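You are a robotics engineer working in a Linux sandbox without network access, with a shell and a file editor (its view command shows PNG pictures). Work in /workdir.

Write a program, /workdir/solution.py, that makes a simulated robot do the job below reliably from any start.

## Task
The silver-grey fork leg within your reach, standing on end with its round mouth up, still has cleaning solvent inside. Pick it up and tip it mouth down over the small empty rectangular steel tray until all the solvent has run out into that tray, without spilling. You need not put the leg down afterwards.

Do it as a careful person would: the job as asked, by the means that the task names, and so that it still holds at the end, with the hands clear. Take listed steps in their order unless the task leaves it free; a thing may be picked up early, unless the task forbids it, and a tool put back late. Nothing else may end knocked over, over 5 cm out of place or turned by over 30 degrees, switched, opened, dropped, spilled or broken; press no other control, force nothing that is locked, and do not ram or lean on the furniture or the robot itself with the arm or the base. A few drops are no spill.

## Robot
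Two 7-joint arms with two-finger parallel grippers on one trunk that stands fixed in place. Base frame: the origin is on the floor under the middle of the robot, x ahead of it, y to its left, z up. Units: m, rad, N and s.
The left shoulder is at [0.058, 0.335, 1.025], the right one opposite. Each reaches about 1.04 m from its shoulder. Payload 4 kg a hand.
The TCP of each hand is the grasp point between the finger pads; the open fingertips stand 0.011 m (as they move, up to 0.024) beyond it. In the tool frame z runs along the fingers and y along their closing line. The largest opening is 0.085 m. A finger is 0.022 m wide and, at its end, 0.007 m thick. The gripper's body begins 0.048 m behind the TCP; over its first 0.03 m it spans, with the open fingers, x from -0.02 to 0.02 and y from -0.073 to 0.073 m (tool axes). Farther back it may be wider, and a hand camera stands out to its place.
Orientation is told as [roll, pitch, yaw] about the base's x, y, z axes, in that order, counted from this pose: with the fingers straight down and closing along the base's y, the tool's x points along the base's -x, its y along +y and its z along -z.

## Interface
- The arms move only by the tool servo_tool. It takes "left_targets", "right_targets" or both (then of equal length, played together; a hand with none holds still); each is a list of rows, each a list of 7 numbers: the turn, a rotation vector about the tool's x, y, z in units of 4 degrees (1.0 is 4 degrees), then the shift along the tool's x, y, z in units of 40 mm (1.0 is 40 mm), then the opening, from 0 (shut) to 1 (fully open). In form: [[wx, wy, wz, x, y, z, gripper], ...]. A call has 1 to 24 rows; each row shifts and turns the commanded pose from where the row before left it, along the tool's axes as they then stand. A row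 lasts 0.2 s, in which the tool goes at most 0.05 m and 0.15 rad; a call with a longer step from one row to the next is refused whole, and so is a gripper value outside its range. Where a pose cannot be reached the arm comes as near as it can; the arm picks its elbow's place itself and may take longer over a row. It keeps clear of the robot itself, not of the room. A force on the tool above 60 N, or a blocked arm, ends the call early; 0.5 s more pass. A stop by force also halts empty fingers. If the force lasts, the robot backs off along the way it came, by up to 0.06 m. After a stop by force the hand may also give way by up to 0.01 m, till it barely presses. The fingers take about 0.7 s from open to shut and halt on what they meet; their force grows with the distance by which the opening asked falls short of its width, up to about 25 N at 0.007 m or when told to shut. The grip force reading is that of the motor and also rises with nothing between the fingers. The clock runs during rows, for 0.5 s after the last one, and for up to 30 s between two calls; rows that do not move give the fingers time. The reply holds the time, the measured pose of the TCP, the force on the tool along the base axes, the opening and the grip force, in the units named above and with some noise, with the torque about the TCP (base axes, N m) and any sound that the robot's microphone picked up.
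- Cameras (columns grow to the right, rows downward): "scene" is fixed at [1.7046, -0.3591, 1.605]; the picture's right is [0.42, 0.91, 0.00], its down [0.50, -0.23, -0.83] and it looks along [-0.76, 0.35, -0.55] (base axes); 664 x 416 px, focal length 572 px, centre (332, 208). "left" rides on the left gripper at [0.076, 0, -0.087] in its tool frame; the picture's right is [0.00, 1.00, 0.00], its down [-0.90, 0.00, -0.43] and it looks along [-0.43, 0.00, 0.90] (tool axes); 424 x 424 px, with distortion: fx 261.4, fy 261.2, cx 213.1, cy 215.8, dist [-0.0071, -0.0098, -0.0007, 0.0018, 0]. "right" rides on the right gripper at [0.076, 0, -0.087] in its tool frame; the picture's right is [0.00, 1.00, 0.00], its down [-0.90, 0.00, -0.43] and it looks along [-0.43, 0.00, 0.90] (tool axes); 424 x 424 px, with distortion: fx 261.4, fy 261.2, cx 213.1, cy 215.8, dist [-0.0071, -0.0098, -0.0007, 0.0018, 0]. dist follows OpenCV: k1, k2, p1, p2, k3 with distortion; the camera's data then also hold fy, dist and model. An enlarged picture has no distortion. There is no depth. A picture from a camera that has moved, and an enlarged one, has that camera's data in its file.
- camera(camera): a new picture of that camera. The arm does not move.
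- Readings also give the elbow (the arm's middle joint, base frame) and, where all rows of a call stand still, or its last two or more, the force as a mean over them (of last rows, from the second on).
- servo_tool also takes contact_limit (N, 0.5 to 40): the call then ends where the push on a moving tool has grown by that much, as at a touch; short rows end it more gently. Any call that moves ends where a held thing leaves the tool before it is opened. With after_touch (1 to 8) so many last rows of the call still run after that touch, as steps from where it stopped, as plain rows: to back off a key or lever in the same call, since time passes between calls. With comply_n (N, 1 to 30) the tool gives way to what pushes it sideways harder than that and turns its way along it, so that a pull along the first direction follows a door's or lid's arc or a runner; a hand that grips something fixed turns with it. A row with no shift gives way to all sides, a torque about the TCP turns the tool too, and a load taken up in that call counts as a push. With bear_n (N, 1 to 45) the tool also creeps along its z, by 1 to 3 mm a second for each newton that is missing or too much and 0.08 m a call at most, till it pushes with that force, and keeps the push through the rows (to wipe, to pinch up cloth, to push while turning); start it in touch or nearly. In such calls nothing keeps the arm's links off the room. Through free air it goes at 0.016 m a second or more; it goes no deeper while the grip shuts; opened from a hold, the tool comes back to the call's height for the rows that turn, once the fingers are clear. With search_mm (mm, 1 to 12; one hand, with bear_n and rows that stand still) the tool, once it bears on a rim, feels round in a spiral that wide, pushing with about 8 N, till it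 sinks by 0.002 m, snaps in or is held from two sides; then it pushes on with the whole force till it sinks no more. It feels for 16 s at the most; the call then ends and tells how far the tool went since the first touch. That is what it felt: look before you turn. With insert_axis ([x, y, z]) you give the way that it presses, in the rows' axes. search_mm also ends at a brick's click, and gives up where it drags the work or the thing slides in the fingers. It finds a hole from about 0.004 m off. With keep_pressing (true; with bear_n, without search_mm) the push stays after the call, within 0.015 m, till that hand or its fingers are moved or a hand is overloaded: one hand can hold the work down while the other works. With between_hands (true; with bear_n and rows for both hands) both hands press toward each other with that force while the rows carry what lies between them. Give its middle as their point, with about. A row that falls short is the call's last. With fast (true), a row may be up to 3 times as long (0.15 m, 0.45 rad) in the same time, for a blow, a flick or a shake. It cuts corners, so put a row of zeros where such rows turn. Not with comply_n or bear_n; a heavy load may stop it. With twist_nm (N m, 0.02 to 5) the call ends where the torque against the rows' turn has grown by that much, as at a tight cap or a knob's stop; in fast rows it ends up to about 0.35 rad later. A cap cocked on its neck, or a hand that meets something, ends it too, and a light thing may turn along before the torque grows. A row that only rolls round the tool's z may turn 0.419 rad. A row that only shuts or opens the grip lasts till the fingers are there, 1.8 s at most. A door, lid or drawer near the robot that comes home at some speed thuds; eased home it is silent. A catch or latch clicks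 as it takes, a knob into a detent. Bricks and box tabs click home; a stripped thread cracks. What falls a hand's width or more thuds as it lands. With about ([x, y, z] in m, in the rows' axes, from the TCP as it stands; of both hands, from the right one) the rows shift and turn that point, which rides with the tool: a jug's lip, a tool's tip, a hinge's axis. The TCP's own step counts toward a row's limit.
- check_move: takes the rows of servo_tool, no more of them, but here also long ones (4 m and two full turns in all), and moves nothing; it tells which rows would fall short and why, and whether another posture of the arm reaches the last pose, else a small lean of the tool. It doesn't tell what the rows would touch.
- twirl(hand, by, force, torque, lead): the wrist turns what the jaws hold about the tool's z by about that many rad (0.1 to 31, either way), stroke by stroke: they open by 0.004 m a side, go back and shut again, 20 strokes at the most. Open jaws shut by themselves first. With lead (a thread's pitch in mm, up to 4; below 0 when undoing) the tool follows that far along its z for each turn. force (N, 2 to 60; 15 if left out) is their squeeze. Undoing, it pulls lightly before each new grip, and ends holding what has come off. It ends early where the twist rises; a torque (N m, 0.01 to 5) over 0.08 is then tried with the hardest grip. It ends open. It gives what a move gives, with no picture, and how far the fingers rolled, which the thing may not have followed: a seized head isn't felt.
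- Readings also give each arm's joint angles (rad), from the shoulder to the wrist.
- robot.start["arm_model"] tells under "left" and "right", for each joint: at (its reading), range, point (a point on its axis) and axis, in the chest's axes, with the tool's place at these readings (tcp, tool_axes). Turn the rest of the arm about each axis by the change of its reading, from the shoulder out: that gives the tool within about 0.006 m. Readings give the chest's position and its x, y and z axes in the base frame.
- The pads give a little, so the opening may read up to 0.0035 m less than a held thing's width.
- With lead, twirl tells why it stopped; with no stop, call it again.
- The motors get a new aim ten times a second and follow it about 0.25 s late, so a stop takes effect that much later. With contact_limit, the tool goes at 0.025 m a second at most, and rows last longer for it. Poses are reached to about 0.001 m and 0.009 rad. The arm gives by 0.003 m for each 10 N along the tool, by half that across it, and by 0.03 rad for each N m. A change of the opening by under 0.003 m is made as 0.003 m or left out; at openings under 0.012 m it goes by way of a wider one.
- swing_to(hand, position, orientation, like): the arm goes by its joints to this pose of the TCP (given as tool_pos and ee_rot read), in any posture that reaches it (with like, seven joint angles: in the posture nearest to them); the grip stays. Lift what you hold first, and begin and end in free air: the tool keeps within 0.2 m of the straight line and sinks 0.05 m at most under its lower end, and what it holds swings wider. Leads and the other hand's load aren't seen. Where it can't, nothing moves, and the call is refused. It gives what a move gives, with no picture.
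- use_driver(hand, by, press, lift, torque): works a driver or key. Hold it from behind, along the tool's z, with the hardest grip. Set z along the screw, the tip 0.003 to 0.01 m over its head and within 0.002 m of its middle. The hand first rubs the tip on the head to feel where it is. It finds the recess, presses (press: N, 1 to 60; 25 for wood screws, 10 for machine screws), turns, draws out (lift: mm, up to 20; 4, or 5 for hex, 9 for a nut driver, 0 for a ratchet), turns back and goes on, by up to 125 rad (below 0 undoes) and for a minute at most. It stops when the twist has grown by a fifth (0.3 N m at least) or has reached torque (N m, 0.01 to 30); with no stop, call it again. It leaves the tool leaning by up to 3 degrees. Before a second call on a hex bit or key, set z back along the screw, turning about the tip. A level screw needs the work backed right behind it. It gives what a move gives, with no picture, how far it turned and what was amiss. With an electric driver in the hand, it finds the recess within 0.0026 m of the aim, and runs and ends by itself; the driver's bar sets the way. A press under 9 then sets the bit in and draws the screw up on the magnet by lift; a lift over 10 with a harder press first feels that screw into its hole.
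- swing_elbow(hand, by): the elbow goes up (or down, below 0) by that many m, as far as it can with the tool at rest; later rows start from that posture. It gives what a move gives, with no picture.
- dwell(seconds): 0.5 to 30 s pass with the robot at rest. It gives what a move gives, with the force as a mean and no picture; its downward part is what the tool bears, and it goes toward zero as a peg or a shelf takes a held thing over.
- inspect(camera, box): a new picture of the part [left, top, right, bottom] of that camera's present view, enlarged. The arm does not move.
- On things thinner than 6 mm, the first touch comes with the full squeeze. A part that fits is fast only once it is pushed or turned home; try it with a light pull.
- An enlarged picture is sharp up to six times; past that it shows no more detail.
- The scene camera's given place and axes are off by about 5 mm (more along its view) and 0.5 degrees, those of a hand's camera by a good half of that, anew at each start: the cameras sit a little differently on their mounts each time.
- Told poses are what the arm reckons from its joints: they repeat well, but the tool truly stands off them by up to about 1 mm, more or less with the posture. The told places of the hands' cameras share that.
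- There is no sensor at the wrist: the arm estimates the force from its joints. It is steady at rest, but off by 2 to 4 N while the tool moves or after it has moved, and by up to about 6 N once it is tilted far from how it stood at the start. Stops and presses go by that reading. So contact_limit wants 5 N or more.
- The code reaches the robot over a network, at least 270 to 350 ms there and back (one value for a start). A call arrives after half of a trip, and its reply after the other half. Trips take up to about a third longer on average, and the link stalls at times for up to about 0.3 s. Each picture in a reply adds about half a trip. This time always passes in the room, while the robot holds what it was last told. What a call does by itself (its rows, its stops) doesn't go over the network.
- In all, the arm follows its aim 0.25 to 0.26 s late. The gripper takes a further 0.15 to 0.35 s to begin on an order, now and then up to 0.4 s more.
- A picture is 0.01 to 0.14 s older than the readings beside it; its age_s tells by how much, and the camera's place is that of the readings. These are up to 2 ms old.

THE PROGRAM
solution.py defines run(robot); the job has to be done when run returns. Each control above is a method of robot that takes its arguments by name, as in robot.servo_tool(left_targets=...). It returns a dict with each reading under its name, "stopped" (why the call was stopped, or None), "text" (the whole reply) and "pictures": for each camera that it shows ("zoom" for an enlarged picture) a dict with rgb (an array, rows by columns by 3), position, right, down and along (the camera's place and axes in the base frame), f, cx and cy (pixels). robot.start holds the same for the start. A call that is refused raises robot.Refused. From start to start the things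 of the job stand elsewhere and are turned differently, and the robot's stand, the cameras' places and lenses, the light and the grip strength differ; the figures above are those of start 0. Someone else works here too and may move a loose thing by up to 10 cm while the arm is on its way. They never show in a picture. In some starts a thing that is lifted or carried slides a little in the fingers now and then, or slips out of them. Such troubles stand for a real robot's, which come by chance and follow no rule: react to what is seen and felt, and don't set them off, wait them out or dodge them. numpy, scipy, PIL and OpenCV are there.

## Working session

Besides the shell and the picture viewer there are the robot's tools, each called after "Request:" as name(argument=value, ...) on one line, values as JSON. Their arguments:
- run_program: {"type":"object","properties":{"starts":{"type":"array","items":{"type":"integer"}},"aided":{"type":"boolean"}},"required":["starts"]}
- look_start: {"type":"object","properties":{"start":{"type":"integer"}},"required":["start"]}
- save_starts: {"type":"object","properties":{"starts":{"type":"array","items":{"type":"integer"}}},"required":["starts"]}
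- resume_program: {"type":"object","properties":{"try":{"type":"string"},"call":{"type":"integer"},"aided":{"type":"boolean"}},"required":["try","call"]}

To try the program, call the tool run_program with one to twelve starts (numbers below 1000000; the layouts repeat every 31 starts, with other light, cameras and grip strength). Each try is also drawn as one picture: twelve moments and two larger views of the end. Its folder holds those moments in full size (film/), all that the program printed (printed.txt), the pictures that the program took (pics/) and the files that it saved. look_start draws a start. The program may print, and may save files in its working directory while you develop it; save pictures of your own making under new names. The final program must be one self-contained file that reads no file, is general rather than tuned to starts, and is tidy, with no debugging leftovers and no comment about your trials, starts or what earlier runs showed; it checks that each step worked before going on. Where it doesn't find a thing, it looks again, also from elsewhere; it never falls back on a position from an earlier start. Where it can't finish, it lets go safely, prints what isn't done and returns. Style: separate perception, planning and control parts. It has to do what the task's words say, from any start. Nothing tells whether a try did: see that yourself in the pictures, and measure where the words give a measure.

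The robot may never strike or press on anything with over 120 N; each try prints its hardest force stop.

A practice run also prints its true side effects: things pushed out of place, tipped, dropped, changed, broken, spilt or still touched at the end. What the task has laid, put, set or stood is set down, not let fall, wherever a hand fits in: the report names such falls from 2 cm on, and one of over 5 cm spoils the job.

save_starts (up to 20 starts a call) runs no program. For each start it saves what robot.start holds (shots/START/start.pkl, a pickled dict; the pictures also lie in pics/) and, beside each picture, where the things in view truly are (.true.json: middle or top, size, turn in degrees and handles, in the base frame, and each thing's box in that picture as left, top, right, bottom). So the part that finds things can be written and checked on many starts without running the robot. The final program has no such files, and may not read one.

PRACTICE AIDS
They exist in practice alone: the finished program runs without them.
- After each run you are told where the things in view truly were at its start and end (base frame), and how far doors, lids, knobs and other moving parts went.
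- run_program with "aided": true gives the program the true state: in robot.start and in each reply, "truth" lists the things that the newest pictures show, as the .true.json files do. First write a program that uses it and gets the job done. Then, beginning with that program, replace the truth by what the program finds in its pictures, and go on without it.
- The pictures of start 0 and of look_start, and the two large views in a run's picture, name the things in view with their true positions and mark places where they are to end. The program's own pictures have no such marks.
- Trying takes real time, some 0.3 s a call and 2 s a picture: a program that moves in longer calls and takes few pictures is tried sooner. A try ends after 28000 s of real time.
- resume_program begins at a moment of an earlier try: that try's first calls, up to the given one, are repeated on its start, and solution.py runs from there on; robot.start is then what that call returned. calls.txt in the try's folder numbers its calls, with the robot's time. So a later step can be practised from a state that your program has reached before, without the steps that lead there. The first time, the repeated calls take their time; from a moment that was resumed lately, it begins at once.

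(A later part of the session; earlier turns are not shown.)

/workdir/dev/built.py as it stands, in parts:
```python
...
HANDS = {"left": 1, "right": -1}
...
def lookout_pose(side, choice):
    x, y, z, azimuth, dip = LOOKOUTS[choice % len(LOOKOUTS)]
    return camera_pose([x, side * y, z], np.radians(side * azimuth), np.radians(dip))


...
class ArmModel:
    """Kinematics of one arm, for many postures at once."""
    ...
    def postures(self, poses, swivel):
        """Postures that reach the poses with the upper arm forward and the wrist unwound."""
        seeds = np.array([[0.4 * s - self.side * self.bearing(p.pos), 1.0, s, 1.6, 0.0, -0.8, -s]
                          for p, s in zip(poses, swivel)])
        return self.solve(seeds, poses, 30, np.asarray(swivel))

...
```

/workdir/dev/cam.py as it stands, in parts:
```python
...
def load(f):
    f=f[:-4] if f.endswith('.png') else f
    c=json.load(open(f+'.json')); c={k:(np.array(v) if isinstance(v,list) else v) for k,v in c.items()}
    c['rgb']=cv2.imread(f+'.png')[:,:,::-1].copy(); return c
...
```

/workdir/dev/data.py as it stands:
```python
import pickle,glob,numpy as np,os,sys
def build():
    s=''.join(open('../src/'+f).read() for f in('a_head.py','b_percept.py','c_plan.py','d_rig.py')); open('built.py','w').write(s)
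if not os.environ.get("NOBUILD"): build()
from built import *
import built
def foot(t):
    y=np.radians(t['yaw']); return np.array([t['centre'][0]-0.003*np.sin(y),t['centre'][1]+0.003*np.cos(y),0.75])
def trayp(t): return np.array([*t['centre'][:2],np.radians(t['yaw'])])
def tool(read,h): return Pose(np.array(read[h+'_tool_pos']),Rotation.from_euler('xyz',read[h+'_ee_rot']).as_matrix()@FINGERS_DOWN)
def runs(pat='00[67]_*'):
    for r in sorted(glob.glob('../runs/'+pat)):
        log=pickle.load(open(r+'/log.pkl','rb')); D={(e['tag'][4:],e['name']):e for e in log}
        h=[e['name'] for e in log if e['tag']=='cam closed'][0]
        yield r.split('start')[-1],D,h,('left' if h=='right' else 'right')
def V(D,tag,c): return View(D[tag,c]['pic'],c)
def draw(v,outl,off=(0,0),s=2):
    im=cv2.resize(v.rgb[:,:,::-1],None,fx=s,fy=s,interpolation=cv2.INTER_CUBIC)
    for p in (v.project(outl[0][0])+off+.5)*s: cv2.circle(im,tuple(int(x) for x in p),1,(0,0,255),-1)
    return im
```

Request:
run_program(starts=[20,21,22,23,24,25,26,27,28,29,30])

```text
start 20: the program ran to its end; ended at 113 s after 59 calls; force stops 0; side effects: none; picture: runs/013_start20/film.png
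truly, at the start (base frame, m): fork leg middle [0.693, 0.279, 0.912], turned -32.0 degrees; small steel tray middle [0.766, -0.033, 0.766], turned -172.0 degrees
truly, at the end (base frame, m): fork leg middle [0.795, 0.036, 0.991], turned -31.0 degrees; small steel tray middle [0.766, -0.033, 0.766], turned -172.0 degrees; wrench battery release key middle [0.963, -0.106, 0.783], turned to -0.0 degrees (shut 0.0, open 12.0); wrench battery middle [0.992, -0.06, 0.784], turned -133.0 degrees; wrench trigger middle [1.055, -0.152, 0.783], slid to -0.0 (shut 0.0, open 0.007); impact wrench middle [1.063, -0.15, 0.783], turned -133.0 degrees; wrench anvil middle [1.034, -0.264, 0.781], turned to 0.0 degrees (shut 0.0, open 360.0)
truly, parts that move: wrench battery release key turns from 0 (shut) to 12 (open) degrees: -0 at the start, -0 to -0 on the way, -0 at the end; wrench trigger slides from 0 (shut) to 7 (open) mm: -0 at the start, -0 to -0 on the way, -0 at the end; wrench anvil turns from 0 (shut) to 360 (open) degrees: 0 at the start, 0 to 0 on the way, 0 at the end; wrench direction switch slides from 0 (shut) to 3 (open) mm: 0 at the start, 0 to 0 on the way, 0 at the end
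Done: the leg has run dry into the tray and is held mouth down over it.

start 21: the program ran to its end; ended at 112 s after 59 calls; force stops 0; side effects: none; picture: runs/013_start21/film.png
truly, at the start (base frame, m): fork leg middle [0.688, 0.292, 0.912], turned 152.0 degrees; small steel tray middle [0.764, -0.073, 0.766], turned -149.0 degrees
truly, at the end (base frame, m): fork leg middle [0.791, 0.014, 0.992], turned 143.0 degrees; small steel tray middle [0.764, -0.073, 0.766], turned -149.0 degrees; wrench battery middle [0.992, -0.11, 0.784], turned -133.0 degrees; wrench battery release key middle [0.963, -0.156, 0.783], turned to -0.0 degrees (shut 0.0, open 12.0); wrench trigger middle [1.055, -0.202, 0.783], slid to -0.0 (shut 0.0, open 0.007); impact wrench middle [1.063, -0.2, 0.783], turned -133.0 degrees; wrench anvil middle [1.034, -0.314, 0.781], turned to 0.0 degrees (shut 0.0, open 360.0)
truly, parts that move: wrench battery release key turns from 0 (shut) to 12 (open) degrees: -0 at the start, -0 to -0 on the way, -0 at the end; wrench trigger slides from 0 (shut) to 7 (open) mm: -0 at the start, -0 to -0 on the way, -0 at the end; wrench anvil turns from 0 (shut) to 360 (open) degrees: 0 at the start, 0 to 0 on the way, 0 at the end; wrench direction switch slides from 0 (shut) to 3 (open) mm: 0 at the start, 0 to 0 on the way, 0 at the end
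Done: the leg has run dry into the tray and is held mouth down over it.

start 22: the program ran to its end; ended at 112 s after 59 calls; force stops 0; side effects: none; picture: runs/013_start22/film.png
truly, at the start (base frame, m): fork leg middle [0.827, 0.195, 0.912], turned 31.0 degrees; small steel tray middle [0.8, -0.138, 0.766], turned 77.0 degrees
truly, at the end (base frame, m): fork leg middle [0.83, -0.062, 0.992], turned -91.0 degrees; small steel tray middle [0.8, -0.138, 0.766], turned 77.0 degrees; wrench battery release key middle [1.013, -0.206, 0.783], turned to -0.0 degrees (shut 0.0, open 12.0); wrench battery middle [1.042, -0.16, 0.784], turned -133.0 degrees; wrench trigger middle [1.105, -0.252, 0.783], slid to -0.0 (shut 0.0, open 0.007); impact wrench middle [1.113, -0.25, 0.783], turned -133.0 degrees; wrench anvil middle [1.084, -0.364, 0.781], turned to 0.0 degrees (shut 0.0, open 360.0)
truly, parts that move: wrench battery release key turns from 0 (shut) to 12 (open) degrees: -0 at the start, -0 to -0 on the way, -0 at the end; wrench trigger slides from 0 (shut) to 7 (open) mm: -0 at the start, -0 to -0 on the way, -0 at the end; wrench anvil turns from 0 (shut) to 360 (open) degrees: 0 at the start, 0 to 0 on the way, 0 at the end; wrench direction switch slides from 0 (shut) to 3 (open) mm: 0 at the start, 0 to 0 on the way, 0 at the end
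Done: the leg has run dry into the tray and is held mouth down over it.

start 23: the program ran to its end; ended at 113 s after 59 calls; force stops 0; side effects: none; picture: runs/013_start23/film.png
truly, at the start (base frame, m): fork leg middle [0.921, 0.227, 0.912], turned 153.0 degrees; small steel tray middle [0.801, -0.115, 0.766], turned -136.0 degrees
truly, at the end (base frame, m): fork leg middle [0.836, -0.04, 0.992], turned 150.0 degrees; small steel tray middle [0.801, -0.115, 0.766], turned -136.0 degrees; wrench battery release key middle [1.013, -0.156, 0.783], turned to -0.0 degrees (shut 0.0, open 12.0); wrench battery middle [1.042, -0.11, 0.784], turned -133.0 degrees; wrench trigger middle [1.105, -0.202, 0.783], slid to -0.0 (shut 0.0, open 0.007); wrench direction switch middle [1.133, -0.197, 0.783], slid to 0.0 (shut 0.0, open 0.003); impact wrench middle [1.113, -0.2, 0.783], turned -133.0 degrees; wrench anvil middle [1.084, -0.314, 0.781], turned to 0.0 degrees (shut 0.0, open 360.0)
truly, parts that move: wrench battery release key turns from 0 (shut) to 12 (open) degrees: -0 at the start, -0 to -0 on the way, -0 at the end; wrench trigger slides from 0 (shut) to 7 (open) mm: -0 at the start, -0 to -0 on the way, -0 at the end; wrench anvil turns from 0 (shut) to 360 (open) degrees: 0 at the start, 0 to 0 on the way, 0 at the end; wrench direction switch slides from 0 (shut) to 3 (open) mm: 0 at the start, 0 to 0 on the way, 0 at the end
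Done: the leg has run dry into the tray and is held mouth down over it.

start 24: the program ran to its end; ended at 112 s after 59 calls; force stops 0; side effects: none; picture: runs/013_start24/film.png
truly, at the start (base frame, m): fork leg middle [0.887, 0.261, 0.912], turned 134.0 degrees; small steel tray middle [0.83, -0.132, 0.766], turned 16.0 degrees
truly, at the end (base frame, m): fork leg middle [0.865, -0.054, 0.994], turned -166.0 degrees; small steel tray middle [0.83, -0.132, 0.766], turned 16.0 degrees; wrench battery release key middle [1.013, -0.106, 0.783], turned to -0.0 degrees (shut 0.0, open 12.0); wrench battery middle [1.042, -0.06, 0.784], turned -133.0 degrees; wrench trigger middle [1.105, -0.152, 0.783], slid to -0.0 (shut 0.0, open 0.007); wrench direction switch middle [1.133, -0.147, 0.783], slid to 0.0 (shut 0.0, open 0.003); impact wrench middle [1.113, -0.15, 0.783], turned -133.0 degrees; wrench anvil middle [1.084, -0.264, 0.781], turned to 0.0 degrees (shut 0.0, open 360.0); green cloth middle [0.887, -0.406, 0.762], its own corners [[0.796, -0.43, 0.751], [0.874, -0.482, 0.751], [0.941, -0.372, 0.751], [0.783, -0.375, 0.751]], 46% lying open
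truly, parts that move: wrench battery release key turns from 0 (shut) to 12 (open) degrees: -0 at the start, -0 to -0 on the way, -0 at the end; wrench trigger slides from 0 (shut) to 7 (open) mm: -0 at the start, -0 to -0 on the way, -0 at the end; wrench anvil turns from 0 (shut) to 360 (open) degrees: 0 at the start, 0 to 0 on the way, 0 at the end; wrench direction switch slides from 0 (shut) to 3 (open) mm: 0 at the start, 0 to 0 on the way, 0 at the end
Done: the leg has run dry into the tray and is held mouth down over it.

start 25: the program ran to its end; ended at 114 s after 59 calls; force stops 0; side effects: none; picture: runs/013_start25/film.png
truly, at the start (base frame, m): fork leg middle [0.767, 0.236, 0.912], turned -100.0 degrees; small steel tray middle [0.812, -0.014, 0.766], turned -99.0 degrees
truly, at the end (base frame, m): fork leg middle [0.833, 0.065, 0.996], turned 28.0 degrees; small steel tray middle [0.812, -0.014, 0.766], turned -99.0 degrees; wrench battery middle [1.042, -0.06, 0.784], turned -133.0 degrees; wrench battery release key middle [1.013, -0.106, 0.783], turned to -0.0 degrees (shut 0.0, open 12.0); wrench trigger middle [1.105, -0.152, 0.783], slid to -0.0 (shut 0.0, open 0.007); wrench direction switch middle [1.133, -0.147, 0.783], slid to 0.0 (shut 0.0, open 0.003); impact wrench middle [1.113, -0.15, 0.783], turned -133.0 degrees; wrench anvil middle [1.084, -0.264, 0.781], turned to 0.0 degrees (shut 0.0, open 360.0)
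truly, parts that move: wrench battery release key turns from 0 (shut) to 12 (open) degrees: -0 at the start, -0 to -0 on the way, -0 at the end; wrench trigger slides from 0 (shut) to 7 (open) mm: -0 at the start, -0 to -0 on the way, -0 at the end; wrench direction switch slides from 0 (shut) to 3 (open) mm: 0 at the start, 0 to 0 on the way, 0 at the end; wrench anvil turns from 0 (shut) to 360 (open) degrees: 0 at the start, 0 to 0 on the way, 0 at the end
Done: the leg has run dry into the tray and is held mouth down over it.

start 26: the program ran to its end; ended at 115 s after 59 calls; force stops 0; side effects: none; picture: runs/013_start26/film.png
truly, at the start (base frame, m): fork leg middle [0.925, 0.127, 0.912], turned -176.0 degrees; small steel tray middle [0.798, -0.078, 0.766], turned -72.0 degrees
truly, at the end (base frame, m): fork leg middle [0.853, -0.016, 0.994], turned 148.0 degrees; small steel tray middle [0.798, -0.078, 0.766], turned -72.0 degrees; wrench battery release key middle [1.013, -0.156, 0.783], turned to -0.0 degrees (shut 0.0, open 12.0); wrench battery middle [1.042, -0.11, 0.784], turned -133.0 degrees; wrench trigger middle [1.105, -0.202, 0.783], slid to -0.0 (shut 0.0, open 0.007); impact wrench middle [1.113, -0.2, 0.783], turned -133.0 degrees; wrench anvil middle [1.084, -0.314, 0.781], turned to 0.0 degrees (shut 0.0, open 360.0)
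truly, parts that move: wrench battery release key turns from 0 (shut) to 12 (open) degrees: -0 at the start, -0 to -0 on the way, -0 at the end; wrench trigger slides from 0 (shut) to 7 (open) mm: -0 at the start, -0 to -0 on the way, -0 at the end; wrench direction switch slides from 0 (shut) to 3 (open) mm: 0 at the start, 0 to 0 on the way, 0 at the end; wrench anvil turns from 0 (shut) to 360 (open) degrees: 0 at the start, 0 to 0 on the way, 0 at the end
Done: the leg has run dry into the tray and is held mouth down over it.

start 27: the program ran to its end; ended at 110 s after 59 calls; force stops 0; side effects: none; picture: runs/013_start27/film.png
truly, at the start (base frame, m): fork leg middle [0.739, 0.005, 0.912], turned -13.0 degrees; small steel tray middle [0.798, -0.188, 0.766], turned -94.0 degrees
truly, at the end (base frame, m): fork leg middle [0.795, -0.269, 0.988], turned 69.0 degrees; small steel tray middle [0.798, -0.188, 0.766], turned -94.0 degrees; wrench battery middle [1.042, -0.16, 0.784], turned -133.0 degrees; green cloth middle [0.887, -0.506, 0.762], its own corners [[0.796, -0.53, 0.751], [0.874, -0.582, 0.751], [0.941, -0.472, 0.751], [0.783, -0.475, 0.751]], 46% lying open; wrench trigger middle [1.105, -0.252, 0.783], slid to -0.0 (shut 0.0, open 0.007); wrench anvil middle [1.084, -0.364, 0.781], turned to 0.0 degrees (shut 0.0, open 360.0); impact wrench middle [1.113, -0.25, 0.783], turned -133.0 degrees
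truly, parts that move: wrench trigger slides from 0 (shut) to 7 (open) mm: -0 at the start, -0 to -0 on the way, -0 at the end; wrench anvil turns from 0 (shut) to 360 (open) degrees: 0 at the start, 0 to 0 on the way, 0 at the end; wrench battery release key turns from 0 (shut) to 12 (open) degrees: -0 at the start, -0 to -0 on the way, -0 at the end; wrench direction switch slides from 0 (shut) to 3 (open) mm: 0 at the start, 0 to 0 on the way, 0 at the end
Done: the leg has run dry into the tray and is held mouth down over it.

start 28: the program ran to its end; ended at 113 s after 59 calls; force stops 0; side effects: none; picture: runs/013_start28/film.png
truly, at the start (base frame, m): fork leg middle [0.849, 0.263, 0.912], turned 106.0 degrees; small steel tray middle [0.799, -0.126, 0.766], turned -110.0 degrees
truly, at the end (base frame, m): fork leg middle [0.828, -0.047, 0.994], turned -176.0 degrees; small steel tray middle [0.799, -0.126, 0.766], turned -110.0 degrees; wrench battery release key middle [1.013, -0.156, 0.783], turned to -0.0 degrees (shut 0.0, open 12.0); wrench battery middle [1.042, -0.109, 0.784], turned -133.0 degrees; wrench trigger middle [1.105, -0.202, 0.783], slid to -0.0 (shut 0.0, open 0.007); impact wrench middle [1.113, -0.2, 0.783], turned -133.0 degrees; wrench anvil middle [1.084, -0.314, 0.781], turned to 0.0 degrees (shut 0.0, open 360.0); green cloth middle [0.887, -0.455, 0.762], its own corners [[0.796, -0.48, 0.751], [0.874, -0.532, 0.751], [0.941, -0.422, 0.751], [0.783, -0.425, 0.751]], 46% lying open
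truly, parts that move: wrench battery release key turns from 0 (shut) to 12 (open) degrees: -0 at the start, -0 to -0 on the way, -0 at the end; wrench trigger slides from 0 (shut) to 7 (open) mm: -0 at the start, -0 to -0 on the way, -0 at the end; wrench anvil turns from 0 (shut) to 360 (open) degrees: 0 at the start, 0 to 0 on the way, 0 at the end; wrench direction switch slides from 0 (shut) to 3 (open) mm: 0 at the start, 0 to 0 on the way, 0 at the end
Done: the leg has run dry into the tray and is held mouth down over it.

start 29: the program ran to its end; ended at 107 s after 59 calls; force stops 0; side effects: none; picture: runs/013_start29/film.png
truly, at the start (base frame, m): fork leg middle [0.749, 0.319, 0.912], turned 136.0 degrees; small steel tray middle [0.758, -0.101, 0.766], turned -176.0 degrees
truly, at the end (base frame, m): fork leg middle [0.789, -0.029, 0.995], turned 160.0 degrees; small steel tray middle [0.758, -0.101, 0.766], turned -176.0 degrees; wrench battery release key middle [0.963, -0.106, 0.783], turned to -0.0 degrees (shut 0.0, open 12.0); wrench battery middle [0.992, -0.06, 0.784], turned -133.0 degrees; wrench trigger middle [1.055, -0.152, 0.783], slid to -0.0 (shut 0.0, open 0.007); impact wrench middle [1.063, -0.15, 0.783], turned -133.0 degrees; wrench anvil middle [1.034, -0.264, 0.781], turned to 0.0 degrees (shut 0.0, open 360.0); green cloth middle [0.837, -0.406, 0.762], its own corners [[0.746, -0.43, 0.751], [0.824, -0.482, 0.751], [0.891, -0.372, 0.751], [0.733, -0.375, 0.751]], 46% lying open
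truly, parts that move: wrench battery release key turns from 0 (shut) to 12 (open) degrees: -0 at the start, -0 to -0 on the way, -0 at the end; wrench trigger slides from 0 (shut) to 7 (open) mm: -0 at the start, -0 to -0 on the way, -0 at the end; wrench anvil turns from 0 (shut) to 360 (open) degrees: 0 at the start, 0 to 0 on the way, 0 at the end; wrench direction switch slides from 0 (shut) to 3 (open) mm: 0 at the start, 0 to 0 on the way, 0 at the end
Done: the leg has run dry into the tray and is held mouth down over it.

start 30: the program ran to its end; ended at 115 s after 60 calls; force stops 0; side effects: none; picture: runs/013_start30/film.png
truly, at the start (base frame, m): fork leg middle [0.774, 0.175, 0.912], turned -29.0 degrees; small steel tray middle [0.72, -0.166, 0.766], turned 3.0 degrees
truly, at the end (base frame, m): fork leg middle [0.748, -0.088, 0.993], turned -58.0 degrees; small steel tray middle [0.72, -0.166, 0.766], turned 3.0 degrees; wrench battery release key middle [0.963, -0.156, 0.783], turned to -0.0 degrees (shut 0.0, open 12.0); wrench battery middle [0.992, -0.11, 0.784], turned -133.0 degrees; wrench trigger middle [1.055, -0.202, 0.783], slid to -0.0 (shut 0.0, open 0.007); wrench direction switch middle [1.083, -0.197, 0.783], slid to 0.0 (shut 0.0, open 0.003); impact wrench middle [1.063, -0.2, 0.783], turned -133.0 degrees; wrench anvil middle [1.034, -0.314, 0.781], turned to 0.0 degrees (shut 0.0, open 360.0); green cloth middle [0.837, -0.456, 0.762], its own corners [[0.746, -0.48, 0.751], [0.824, -0.532, 0.751], [0.891, -0.422, 0.751], [0.733, -0.425, 0.751]], 46% lying open
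truly, parts that move: wrench battery release key turns from 0 (shut) to 12 (open) degrees: -0 at the start, -0 to -0 on the way, -0 at the end; wrench trigger slides from 0 (shut) to 7 (open) mm: -0 at the start, -0 to -0 on the way, -0 at the end; wrench anvil turns from 0 (shut) to 360 (open) degrees: 0 at the start, 0 to 0 on the way, 0 at the end; wrench direction switch slides from 0 (shut) to 3 (open) mm: 0 at the start, 0 to 0 on the way, 0 at the end
Broke off: it found no way there; nothing moved.
Done: the leg has run dry into the tray and is held mouth down over it.
```

```bash
cd /workdir; head -14 runs/013_start30/calls.txt; python - <<'EOF'
import glob,cv2,numpy as np
tiles=[]
for n in range(20,31):
    f=sorted(glob.glob(f'runs/013_start{n}/film/*.png'))[-1]
    im=cv2.imread(f); h,w=im.shape[:2]
    im=im[int(h*0.05):h,int(w*0.2):int(w*0.8)]
    im=cv2.resize(im,(400,396)); cv2.putText(im,str(n),(5,25),0,0.9,(0,0,255),2); tiles.append(im)
tiles.append(tiles[0]*0)
cv2.imwrite('dev/ends13.png',np.vstack([np.hstack(tiles[i:i+4]) for i in (0,4,8)]))
EOF
```

```text
1 1.3 s servo_tool
2 2.9 s servo_tool
3 23.9 s swing_to
4 37.1 s swing_to
5 37.4 s camera
6 37.9 s camera
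7 38.4 s camera
8 47.6 s swing_to
9 47.9 s camera
10 48.4 s camera
11 48.9 s camera
12 52.5 s servo_tool
13 52.8 s camera
14 53.3 s camera
```

View /workdir/dev/ends13.png

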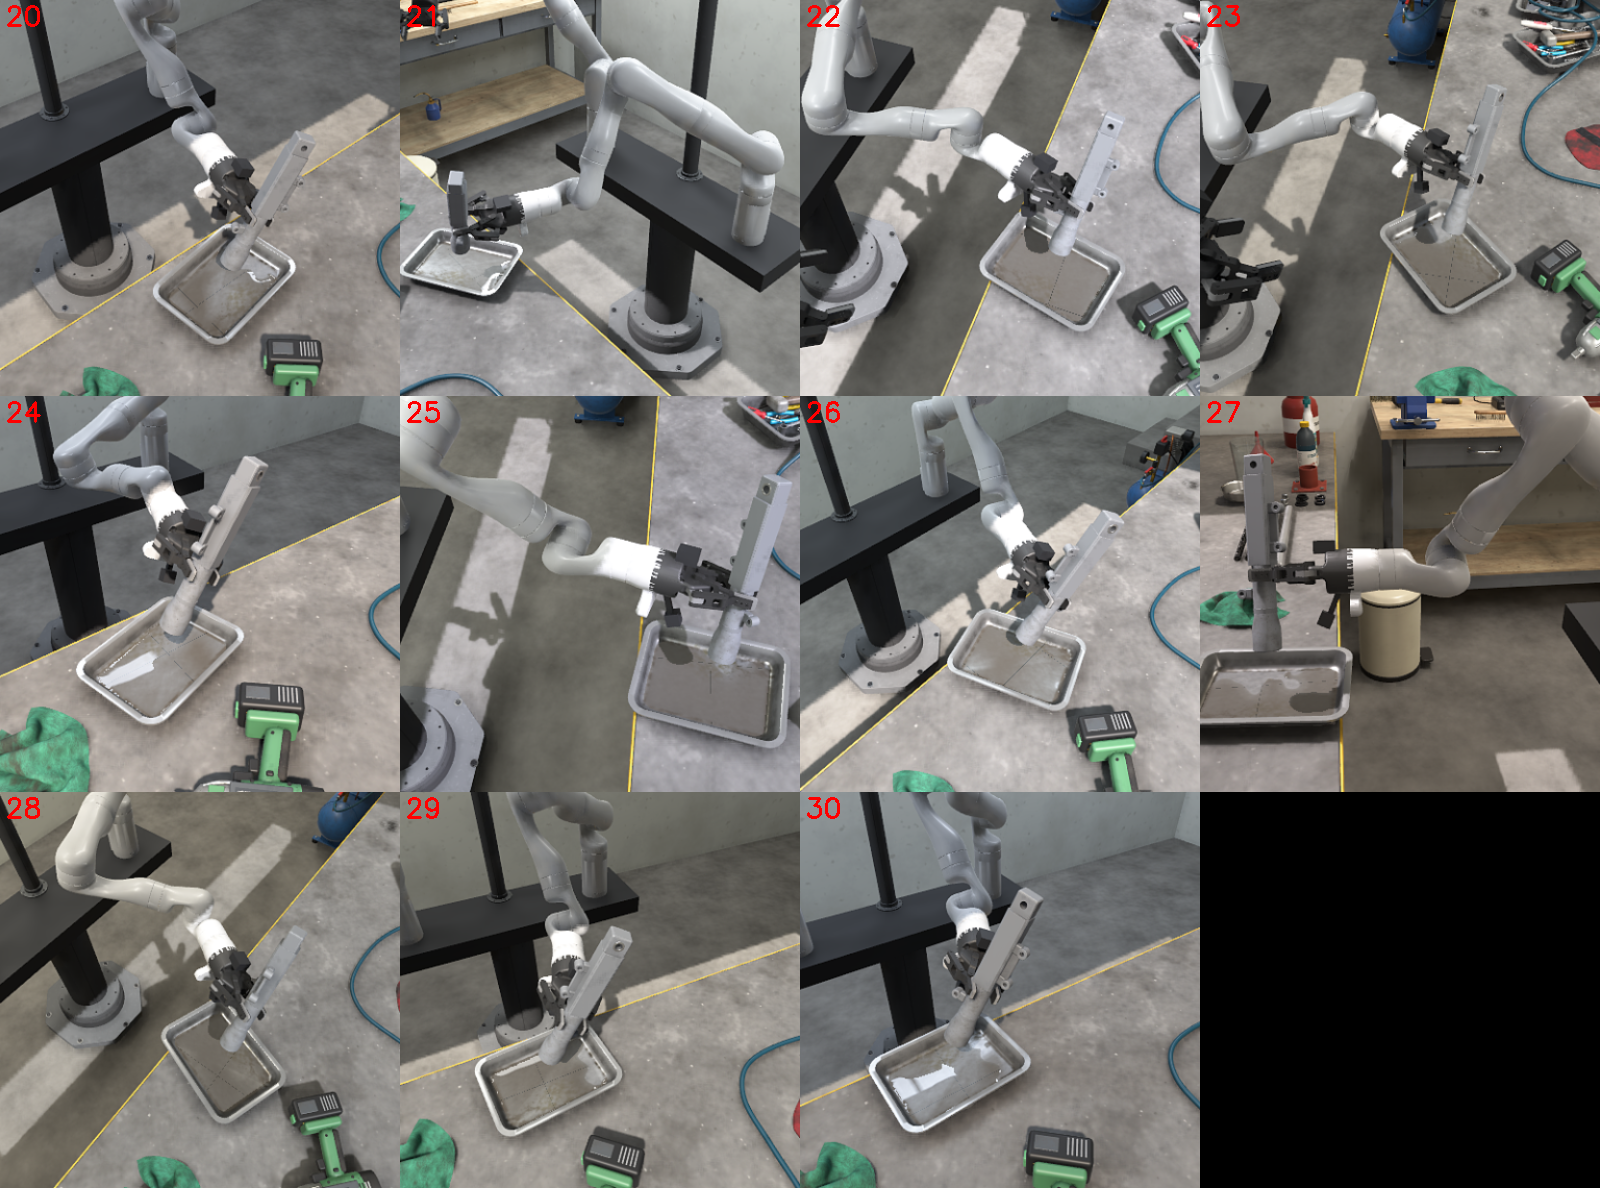

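```bash
cd /workdir; ls runs/013_start21/pics | tail -8; python - <<'EOF'
import glob,cv2,numpy as np,pickle
fs=sorted(glob.glob('runs/013_start21/pics/*right*.png'))
ims=[cv2.resize(cv2.imread(f)[120:330,100:310],(520,520),interpolation=cv2.INTER_CUBIC) for f in (fs[1],fs[-1])]
cv2.imwrite('dev/s21.png',np.hstack(ims))
for n in range(20):
    s=pickle.load(open(f'shots/{n}/start.pkl','rb')); print(n,s['left_tool_pos'],s['right_tool_pos'],s['left_joint angles'])
for r in ('009_start33','009_start34','009_start41','009_start42','009_start47'):
    R=pickle.load(open(f'runs/{r}/lines.pkl','rb'))[0]['read']; print(r,R['left_tool_pos'],R['right_tool_pos'])
EOF
```

```text
064_right.json
064_right.png
065_scene.json
065_scene.png
067_right.json
067_right.png
068_scene.json
068_scene.png
0 [0.3889, 0.2451, 1.1504] [0.3679, -0.0789, 1.1513] [-0.297, 0.091, -0.607, 1.447, 0.052, 1.62, 2.836]
1 [0.4798, 0.2545, 1.0607] [0.4242, -0.1776, 1.1015] [-0.571, 0.56, -1.265, 1.45, 0.532, 1.513, 2.466]
2 [0.4325, 0.1563, 1.112] [0.4115, -0.2053, 1.138] [0.133, 0.258, -0.408, 1.368, 0.101, 1.534, 2.609]
3 [0.3554, 0.1238, 1.1588] [0.4065, -0.2153, 1.1456] [0.494, 0.115, -0.133, 1.375, 0.017, 1.651, 2.519]
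4 [0.3046, 0.5784, 1.1269] [0.4414, -0.1309, 1.1022] [-0.813, 0.082, -0.017, 1.513, 0.002, 1.546, -2.347]
5 [0.4361, 0.3248, 1.0827] [0.3708, -0.0636, 1.1479] [-0.908, 0.45, -1.389, 1.541, 0.445, 1.517, 2.656]
6 [0.4334, 0.1532, 1.1279] [0.4196, -0.1893, 1.1067] [0.012, 0.29, -0.606, 1.307, 0.162, 1.593, 2.546]
7 [0.4329, 0.1551, 1.1194] [0.4729, -0.2682, 1.0581] [0.106, 0.265, -0.454, 1.342, 0.115, 1.56, 2.595]
8 [0.4367, 0.1442, 1.1224] [0.4099, -0.2092, 1.1176] [0.021, 0.312, -0.634, 1.302, 0.185, 1.583, 2.513]
9 [0.4588, 0.2908, 1.1019] [0.3676, -0.0795, 1.154] [1.005, 0.403, 1.37, 1.471, -0.394, 1.583, -2.8]
10 [0.452, 0.3013, 1.1066] [0.4522, -0.0832, 1.0922] [-0.463, 0.257, -0.709, 1.433, 0.166, 1.513, 2.904]
11 [0.4389, 0.1365, 1.0836] [0.4254, -0.1753, 1.074] [0.01, 0.34, -0.663, 1.4, 0.208, 1.471, 2.477]
12 [0.4443, 0.1191, 1.0834] [0.4054, -0.2177, 1.1496] [0.159, 0.346, -0.501, 1.361, 0.164, 1.475, 2.492]
13 [0.4079, 0.2116, 1.1091] [0.4444, -0.1168, 1.1299] [-0.061, 0.155, -0.463, 1.504, 0.07, 1.497, 2.744]
14 [0.4037, 0.2196, 1.1614] [0.4362, -0.1449, 1.096] [-0.262, 0.162, -0.698, 1.351, 0.105, 1.663, 2.726]
15 [0.4231, 0.1791, 1.1187] [0.4352, -0.149, 1.1002] [-0.014, 0.227, -0.529, 1.398, 0.113, 1.546, 2.635]
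16 [0.4365, 0.1449, 1.0599] [0.4817, -0.2523, 1.0697] [0.087, 0.309, -0.506, 1.485, 0.15, 1.386, 2.539]
17 [0.411, 0.206, 1.1618] [0.4332, -0.1539, 1.1457] [-0.26, 0.208, -0.773, 1.314, 0.145, 1.676, 2.656]
18 [0.3981, 0.2308, 1.1242] [0.4392, -0.1355, 1.0608] [-0.131, 0.113, -0.473, 1.501, 0.052, 1.539, 2.801]
19 [0.3014, 0.5819, 1.1518] [0.423, -0.1801, 1.1123] [-0.639, 0.08, 0.194, 1.438, -0.016, 1.627, -2.309]
009_start33 [0.4476, 0.1051, 1.0946] [0.4076, -0.2154, 1.1171]
009_start34 [0.4248, 0.1751, 1.1106] [0.4103, -0.2076, 1.0818]
009_start41 [0.3906, 0.2438, 1.1186] [0.3628, -0.0994, 1.1574]
009_start42 [0.439, 0.1352, 1.0891] [0.4763, -0.2618, 1.079]
009_start47 [0.4355, 0.1478, 1.1018] [0.4068, -0.2135, 1.1634]
```

View /workdir/dev/s21.png

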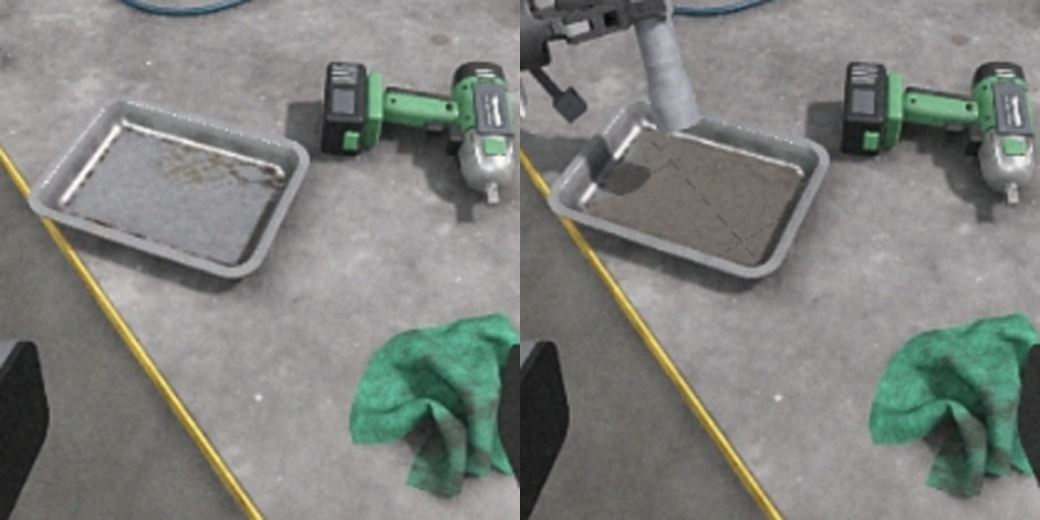

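Request:
save_starts(starts=[20,21,22,23,24,25,26,27,28,29,30])

```text
shots/20: start.pkl, pics/000_scene.true.json, pics/000_right.true.json, pics/000_left.true.json
shots/21: start.pkl, pics/000_scene.true.json, pics/000_right.true.json, pics/000_left.true.json
shots/22: start.pkl, pics/000_scene.true.json, pics/000_right.true.json, pics/000_left.true.json
shots/23: start.pkl, pics/000_scene.true.json, pics/000_right.true.json, pics/000_left.true.json
shots/24: start.pkl, pics/000_scene.true.json, pics/000_right.true.json, pics/000_left.true.json
shots/25: start.pkl, pics/000_scene.true.json, pics/000_right.true.json, pics/000_left.true.json
shots/26: start.pkl, pics/000_scene.true.json, pics/000_right.true.json, pics/000_left.true.json
shots/27: start.pkl, pics/000_scene.true.json, pics/000_right.true.json, pics/000_left.true.json
shots/28: start.pkl, pics/000_scene.true.json, pics/000_right.true.json, pics/000_left.true.json
shots/29: start.pkl, pics/000_scene.true.json, pics/000_right.true.json, pics/000_left.true.json
shots/30: start.pkl, pics/000_scene.true.json, pics/000_right.true.json, pics/000_left.true.json
```

```bash
cd /workdir/dev; python - <<'EOF'
from data import *
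np.set_printoptions(precision=2,suppress=True,linewidth=220)
for n in range(31):
    s=pickle.load(open(f'../shots/{n}/start.pkl','rb')); 
    t=[l.split()[1] for l in open(f'../runs/013_start{n}/calls.txt')][:4] if n>=20 else ''
    print(n,np.array(s['left_tool_pos']),np.array(s['left_joint angles']),np.array(s['right_tool_pos']),np.array(s['right_joint angles']),t)
for h in HANDS:
    a=ArmModel(s,h); print(h,a.low,a.high)
    for c in range(3): print(a.postures([lookout_pose(HANDS[h],c)],[-0.7]))
EOF
```

```text
0 [0.39 0.25 1.15] [-0.3   0.09 -0.61  1.45  0.05  1.62  2.84] [ 0.37 -0.08  1.15] [ 0.67  0.2  -0.02  1.29  0.    1.65  2.46] 
1 [0.48 0.25 1.06] [-0.57  0.56 -1.26  1.45  0.53  1.51  2.47] [ 0.42 -0.18  1.1 ] [-0.22  0.29 -0.84  1.44  0.21  1.51  2.53] 
2 [0.43 0.16 1.11] [ 0.13  0.26 -0.41  1.37  0.1   1.53  2.61] [ 0.41 -0.21  1.14] [-0.48  0.29 -1.12  1.39  0.26  1.62  2.53] 
3 [0.36 0.12 1.16] [ 0.49  0.12 -0.13  1.38  0.02  1.65  2.52] [ 0.41 -0.22  1.15] [-0.56  0.29 -1.2   1.39  0.27  1.64  2.54] 
4 [0.3  0.58 1.13] [-0.81  0.08 -0.02  1.51  0.    1.55 -2.35] [ 0.44 -0.13  1.1 ] [ 0.1   0.33 -0.56  1.33  0.17  1.52  2.5 ] 
5 [0.44 0.32 1.08] [-0.91  0.45 -1.39  1.54  0.45  1.52  2.66] [ 0.37 -0.06  1.15] [ 0.7   0.23 -0.    1.27  0.    1.64  2.44] 
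6 [0.43 0.15 1.13] [ 0.01  0.29 -0.61  1.31  0.16  1.59  2.55] [ 0.42 -0.19  1.11] [-0.36  0.3  -1.01  1.45  0.26  1.53  2.5 ] 
7 [0.43 0.16 1.12] [ 0.11  0.27 -0.45  1.34  0.12  1.56  2.6 ] [ 0.47 -0.27  1.06] [-0.64  0.58 -1.35  1.49  0.57  1.52  2.45] 
8 [0.44 0.14 1.12] [ 0.02  0.31 -0.63  1.3   0.18  1.58  2.51] [ 0.41 -0.21  1.12] [-0.5   0.28 -1.11  1.46  0.25  1.55  2.54] 
9 [0.46 0.29 1.1 ] [ 1.    0.4   1.37  1.47 -0.39  1.58 -2.8 ] [ 0.37 -0.08  1.15] [ 0.68  0.2   0.    1.29 -0.    1.66  2.46] 
10 [0.45 0.3  1.11] [-0.46  0.26 -0.71  1.43  0.17  1.51  2.9 ] [ 0.45 -0.08  1.09] [ 0.34  0.39 -0.35  1.25  0.13  1.52  2.47] 
11 [0.44 0.14 1.08] [ 0.01  0.34 -0.66  1.4   0.21  1.47  2.48] [ 0.43 -0.18  1.07] [-0.26  0.33 -0.91  1.51  0.26  1.43  2.48] 
12 [0.44 0.12 1.08] [ 0.16  0.35 -0.5   1.36  0.16  1.48  2.49] [ 0.41 -0.22  1.15] [-0.59  0.3  -1.24  1.38  0.28  1.66  2.52] 
13 [0.41 0.21 1.11] [-0.06  0.15 -0.46  1.5   0.07  1.5   2.74] [ 0.44 -0.12  1.13] [ 0.23  0.33 -0.42  1.22  0.13  1.62  2.52] 
14 [0.4  0.22 1.16] [-0.26  0.16 -0.7   1.35  0.1   1.66  2.73] [ 0.44 -0.14  1.1 ] [ 0.04  0.31 -0.59  1.39  0.17  1.5   2.52] 
15 [0.42 0.18 1.12] [-0.01  0.23 -0.53  1.4   0.11  1.55  2.63] [ 0.44 -0.15  1.1 ] [ 0.01  0.3  -0.62  1.38  0.18  1.51  2.52] 
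16 [0.44 0.14 1.06] [ 0.09  0.31 -0.51  1.49  0.15  1.39  2.54] [ 0.48 -0.25  1.07] [-0.53  0.52 -1.19  1.42  0.48  1.52  2.51] 
17 [0.41 0.21 1.16] [-0.26  0.21 -0.77  1.31  0.14  1.68  2.66] [ 0.43 -0.15  1.15] [ 0.03  0.29 -0.59  1.25  0.16  1.65  2.55] 
18 [0.4  0.23 1.12] [-0.13  0.11 -0.47  1.5   0.05  1.54  2.8 ] [ 0.44 -0.14  1.06] [ 0.    0.35 -0.67  1.46  0.22  1.41  2.46] 
19 [0.3  0.58 1.15] [-0.64  0.08  0.19  1.44 -0.02  1.63 -2.31] [ 0.42 -0.18  1.11] [-0.24  0.28 -0.85  1.41  0.21  1.54  2.54] 
20 [0.44 0.32 1.12] [-0.87  0.4  -1.33  1.42  0.39  1.62  2.72] [ 0.36 -0.1   1.16] [ 0.62  0.15 -0.02  1.33  0.01  1.66  2.49] ['1.4', '2.6', '16.2', '33.4']
21 [0.27 0.6  1.13] [-0.8   0.07  0.13  1.53 -0.01  1.54 -2.21] [ 0.37 -0.08  1.15] [ 0.67  0.19 -0.01  1.31  0.    1.64  2.47] ['1.3', '2.5', '14.5', '32.7']
22 [0.43 0.15 1.12] [ 0.02  0.29 -0.59  1.32  0.16  1.57  2.55] [ 0.43 -0.16  1.12] [-0.07  0.28 -0.68  1.34  0.17  1.58  2.55] ['1.3', '2.8', '18.0', '32.5']
23 [0.46 0.28 1.06] [-0.47  0.33 -0.81  1.51  0.24  1.4   2.79] [ 0.43 -0.16  1.11] [-0.01  0.27 -0.59  1.39  0.15  1.53  2.57] ['1.7', '3.3', '17.1', '31.9']
24 [0.5  0.22 1.06] [-0.24  0.45 -0.76  1.38  0.3   1.44  2.62] [ 0.43 -0.16  1.1 ] [-0.12  0.31 -0.78  1.4   0.22  1.51  2.5 ] ['1.9', '3.5', '19.9', '34.4']
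25 [0.42 0.2  1.16] [ 0.06  0.18 -0.37  1.3   0.07  1.68  2.72] [ 0.37 -0.09  1.16] [ 0.65  0.18 -0.02  1.28  0.    1.67  2.47] ['1.1', '2.4', '18.4', '35.8']
26 [0.41 0.21 1.15] [ 0.03  0.15 -0.36  1.37  0.05  1.63  2.76] [ 0.49 -0.24  1.07] [-0.47  0.54 -1.16  1.38  0.49  1.54  2.49] ['1.1', '2.9', '17.3', '33.3']
27 [0.37 0.08 1.15] [ 0.73  0.2   0.07  1.29 -0.01  1.66  2.48] [ 0.38 -0.26  1.15] [ 2.14 -0.5   1.26  1.53  0.48  1.75  2.31] ['1.1', '2.6', '16.6', '29.2']
28 [0.41 0.2  1.1 ] [-0.11  0.19 -0.57  1.5   0.1   1.47  2.68] [ 0.35 -0.13  1.16] [ 0.53  0.1  -0.07  1.39  0.01  1.65  2.54] ['1.5', '2.8', '16.1', '29.6']
29 [0.37 0.27 1.15] [ 2.2  -0.66  1.08  1.56  0.61  1.88  2.12] [ 0.44 -0.15  1.07] [-0.05  0.33 -0.7   1.45  0.21  1.44  2.49] ['1.1', '2.9', '16.6', '31.2']
30 [0.42 0.19 1.13] [ 0.07  0.18 -0.36  1.39  0.07  1.58  2.71] [ 0.43 -0.16  1.12] [-0.05  0.28 -0.65  1.37  0.17  1.55  2.56] ['1.3', '2.9', '23.9', '37.1']
left [-3.05 -2.2  -3.05  0.03 -3.05 -2.04 -3.05] [3.05 2.2  3.05 2.53 3.05 2.04 3.05]
(array([[-1.16,  0.63, -0.7 ,  1.03,  2.46, -1.51, -1.64]]), array([0.]))
(array([[-1.59, -0.09, -0.7 ,  1.63,  2.06, -1.41, -1.68]]), array([0.]))
(array([[-0.95,  0.89, -0.7 ,  0.63,  2.48, -1.69, -1.69]]), array([0.]))
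right [-3.05 -2.2  -3.05  0.03 -3.05 -2.04 -3.05] [3.05 2.2  3.05 2.53 3.05 2.04 3.05]
(array([[-1.16,  0.63, -0.7 ,  1.03,  2.46, -1.51, -1.64]]), array([0.]))
(array([[-1.59, -0.09, -0.7 ,  1.62,  2.06, -1.41, -1.68]]), array([0.]))
(array([[-0.95,  0.89, -0.7 ,  0.62,  2.48, -1.69, -1.69]]), array([0.]))
```

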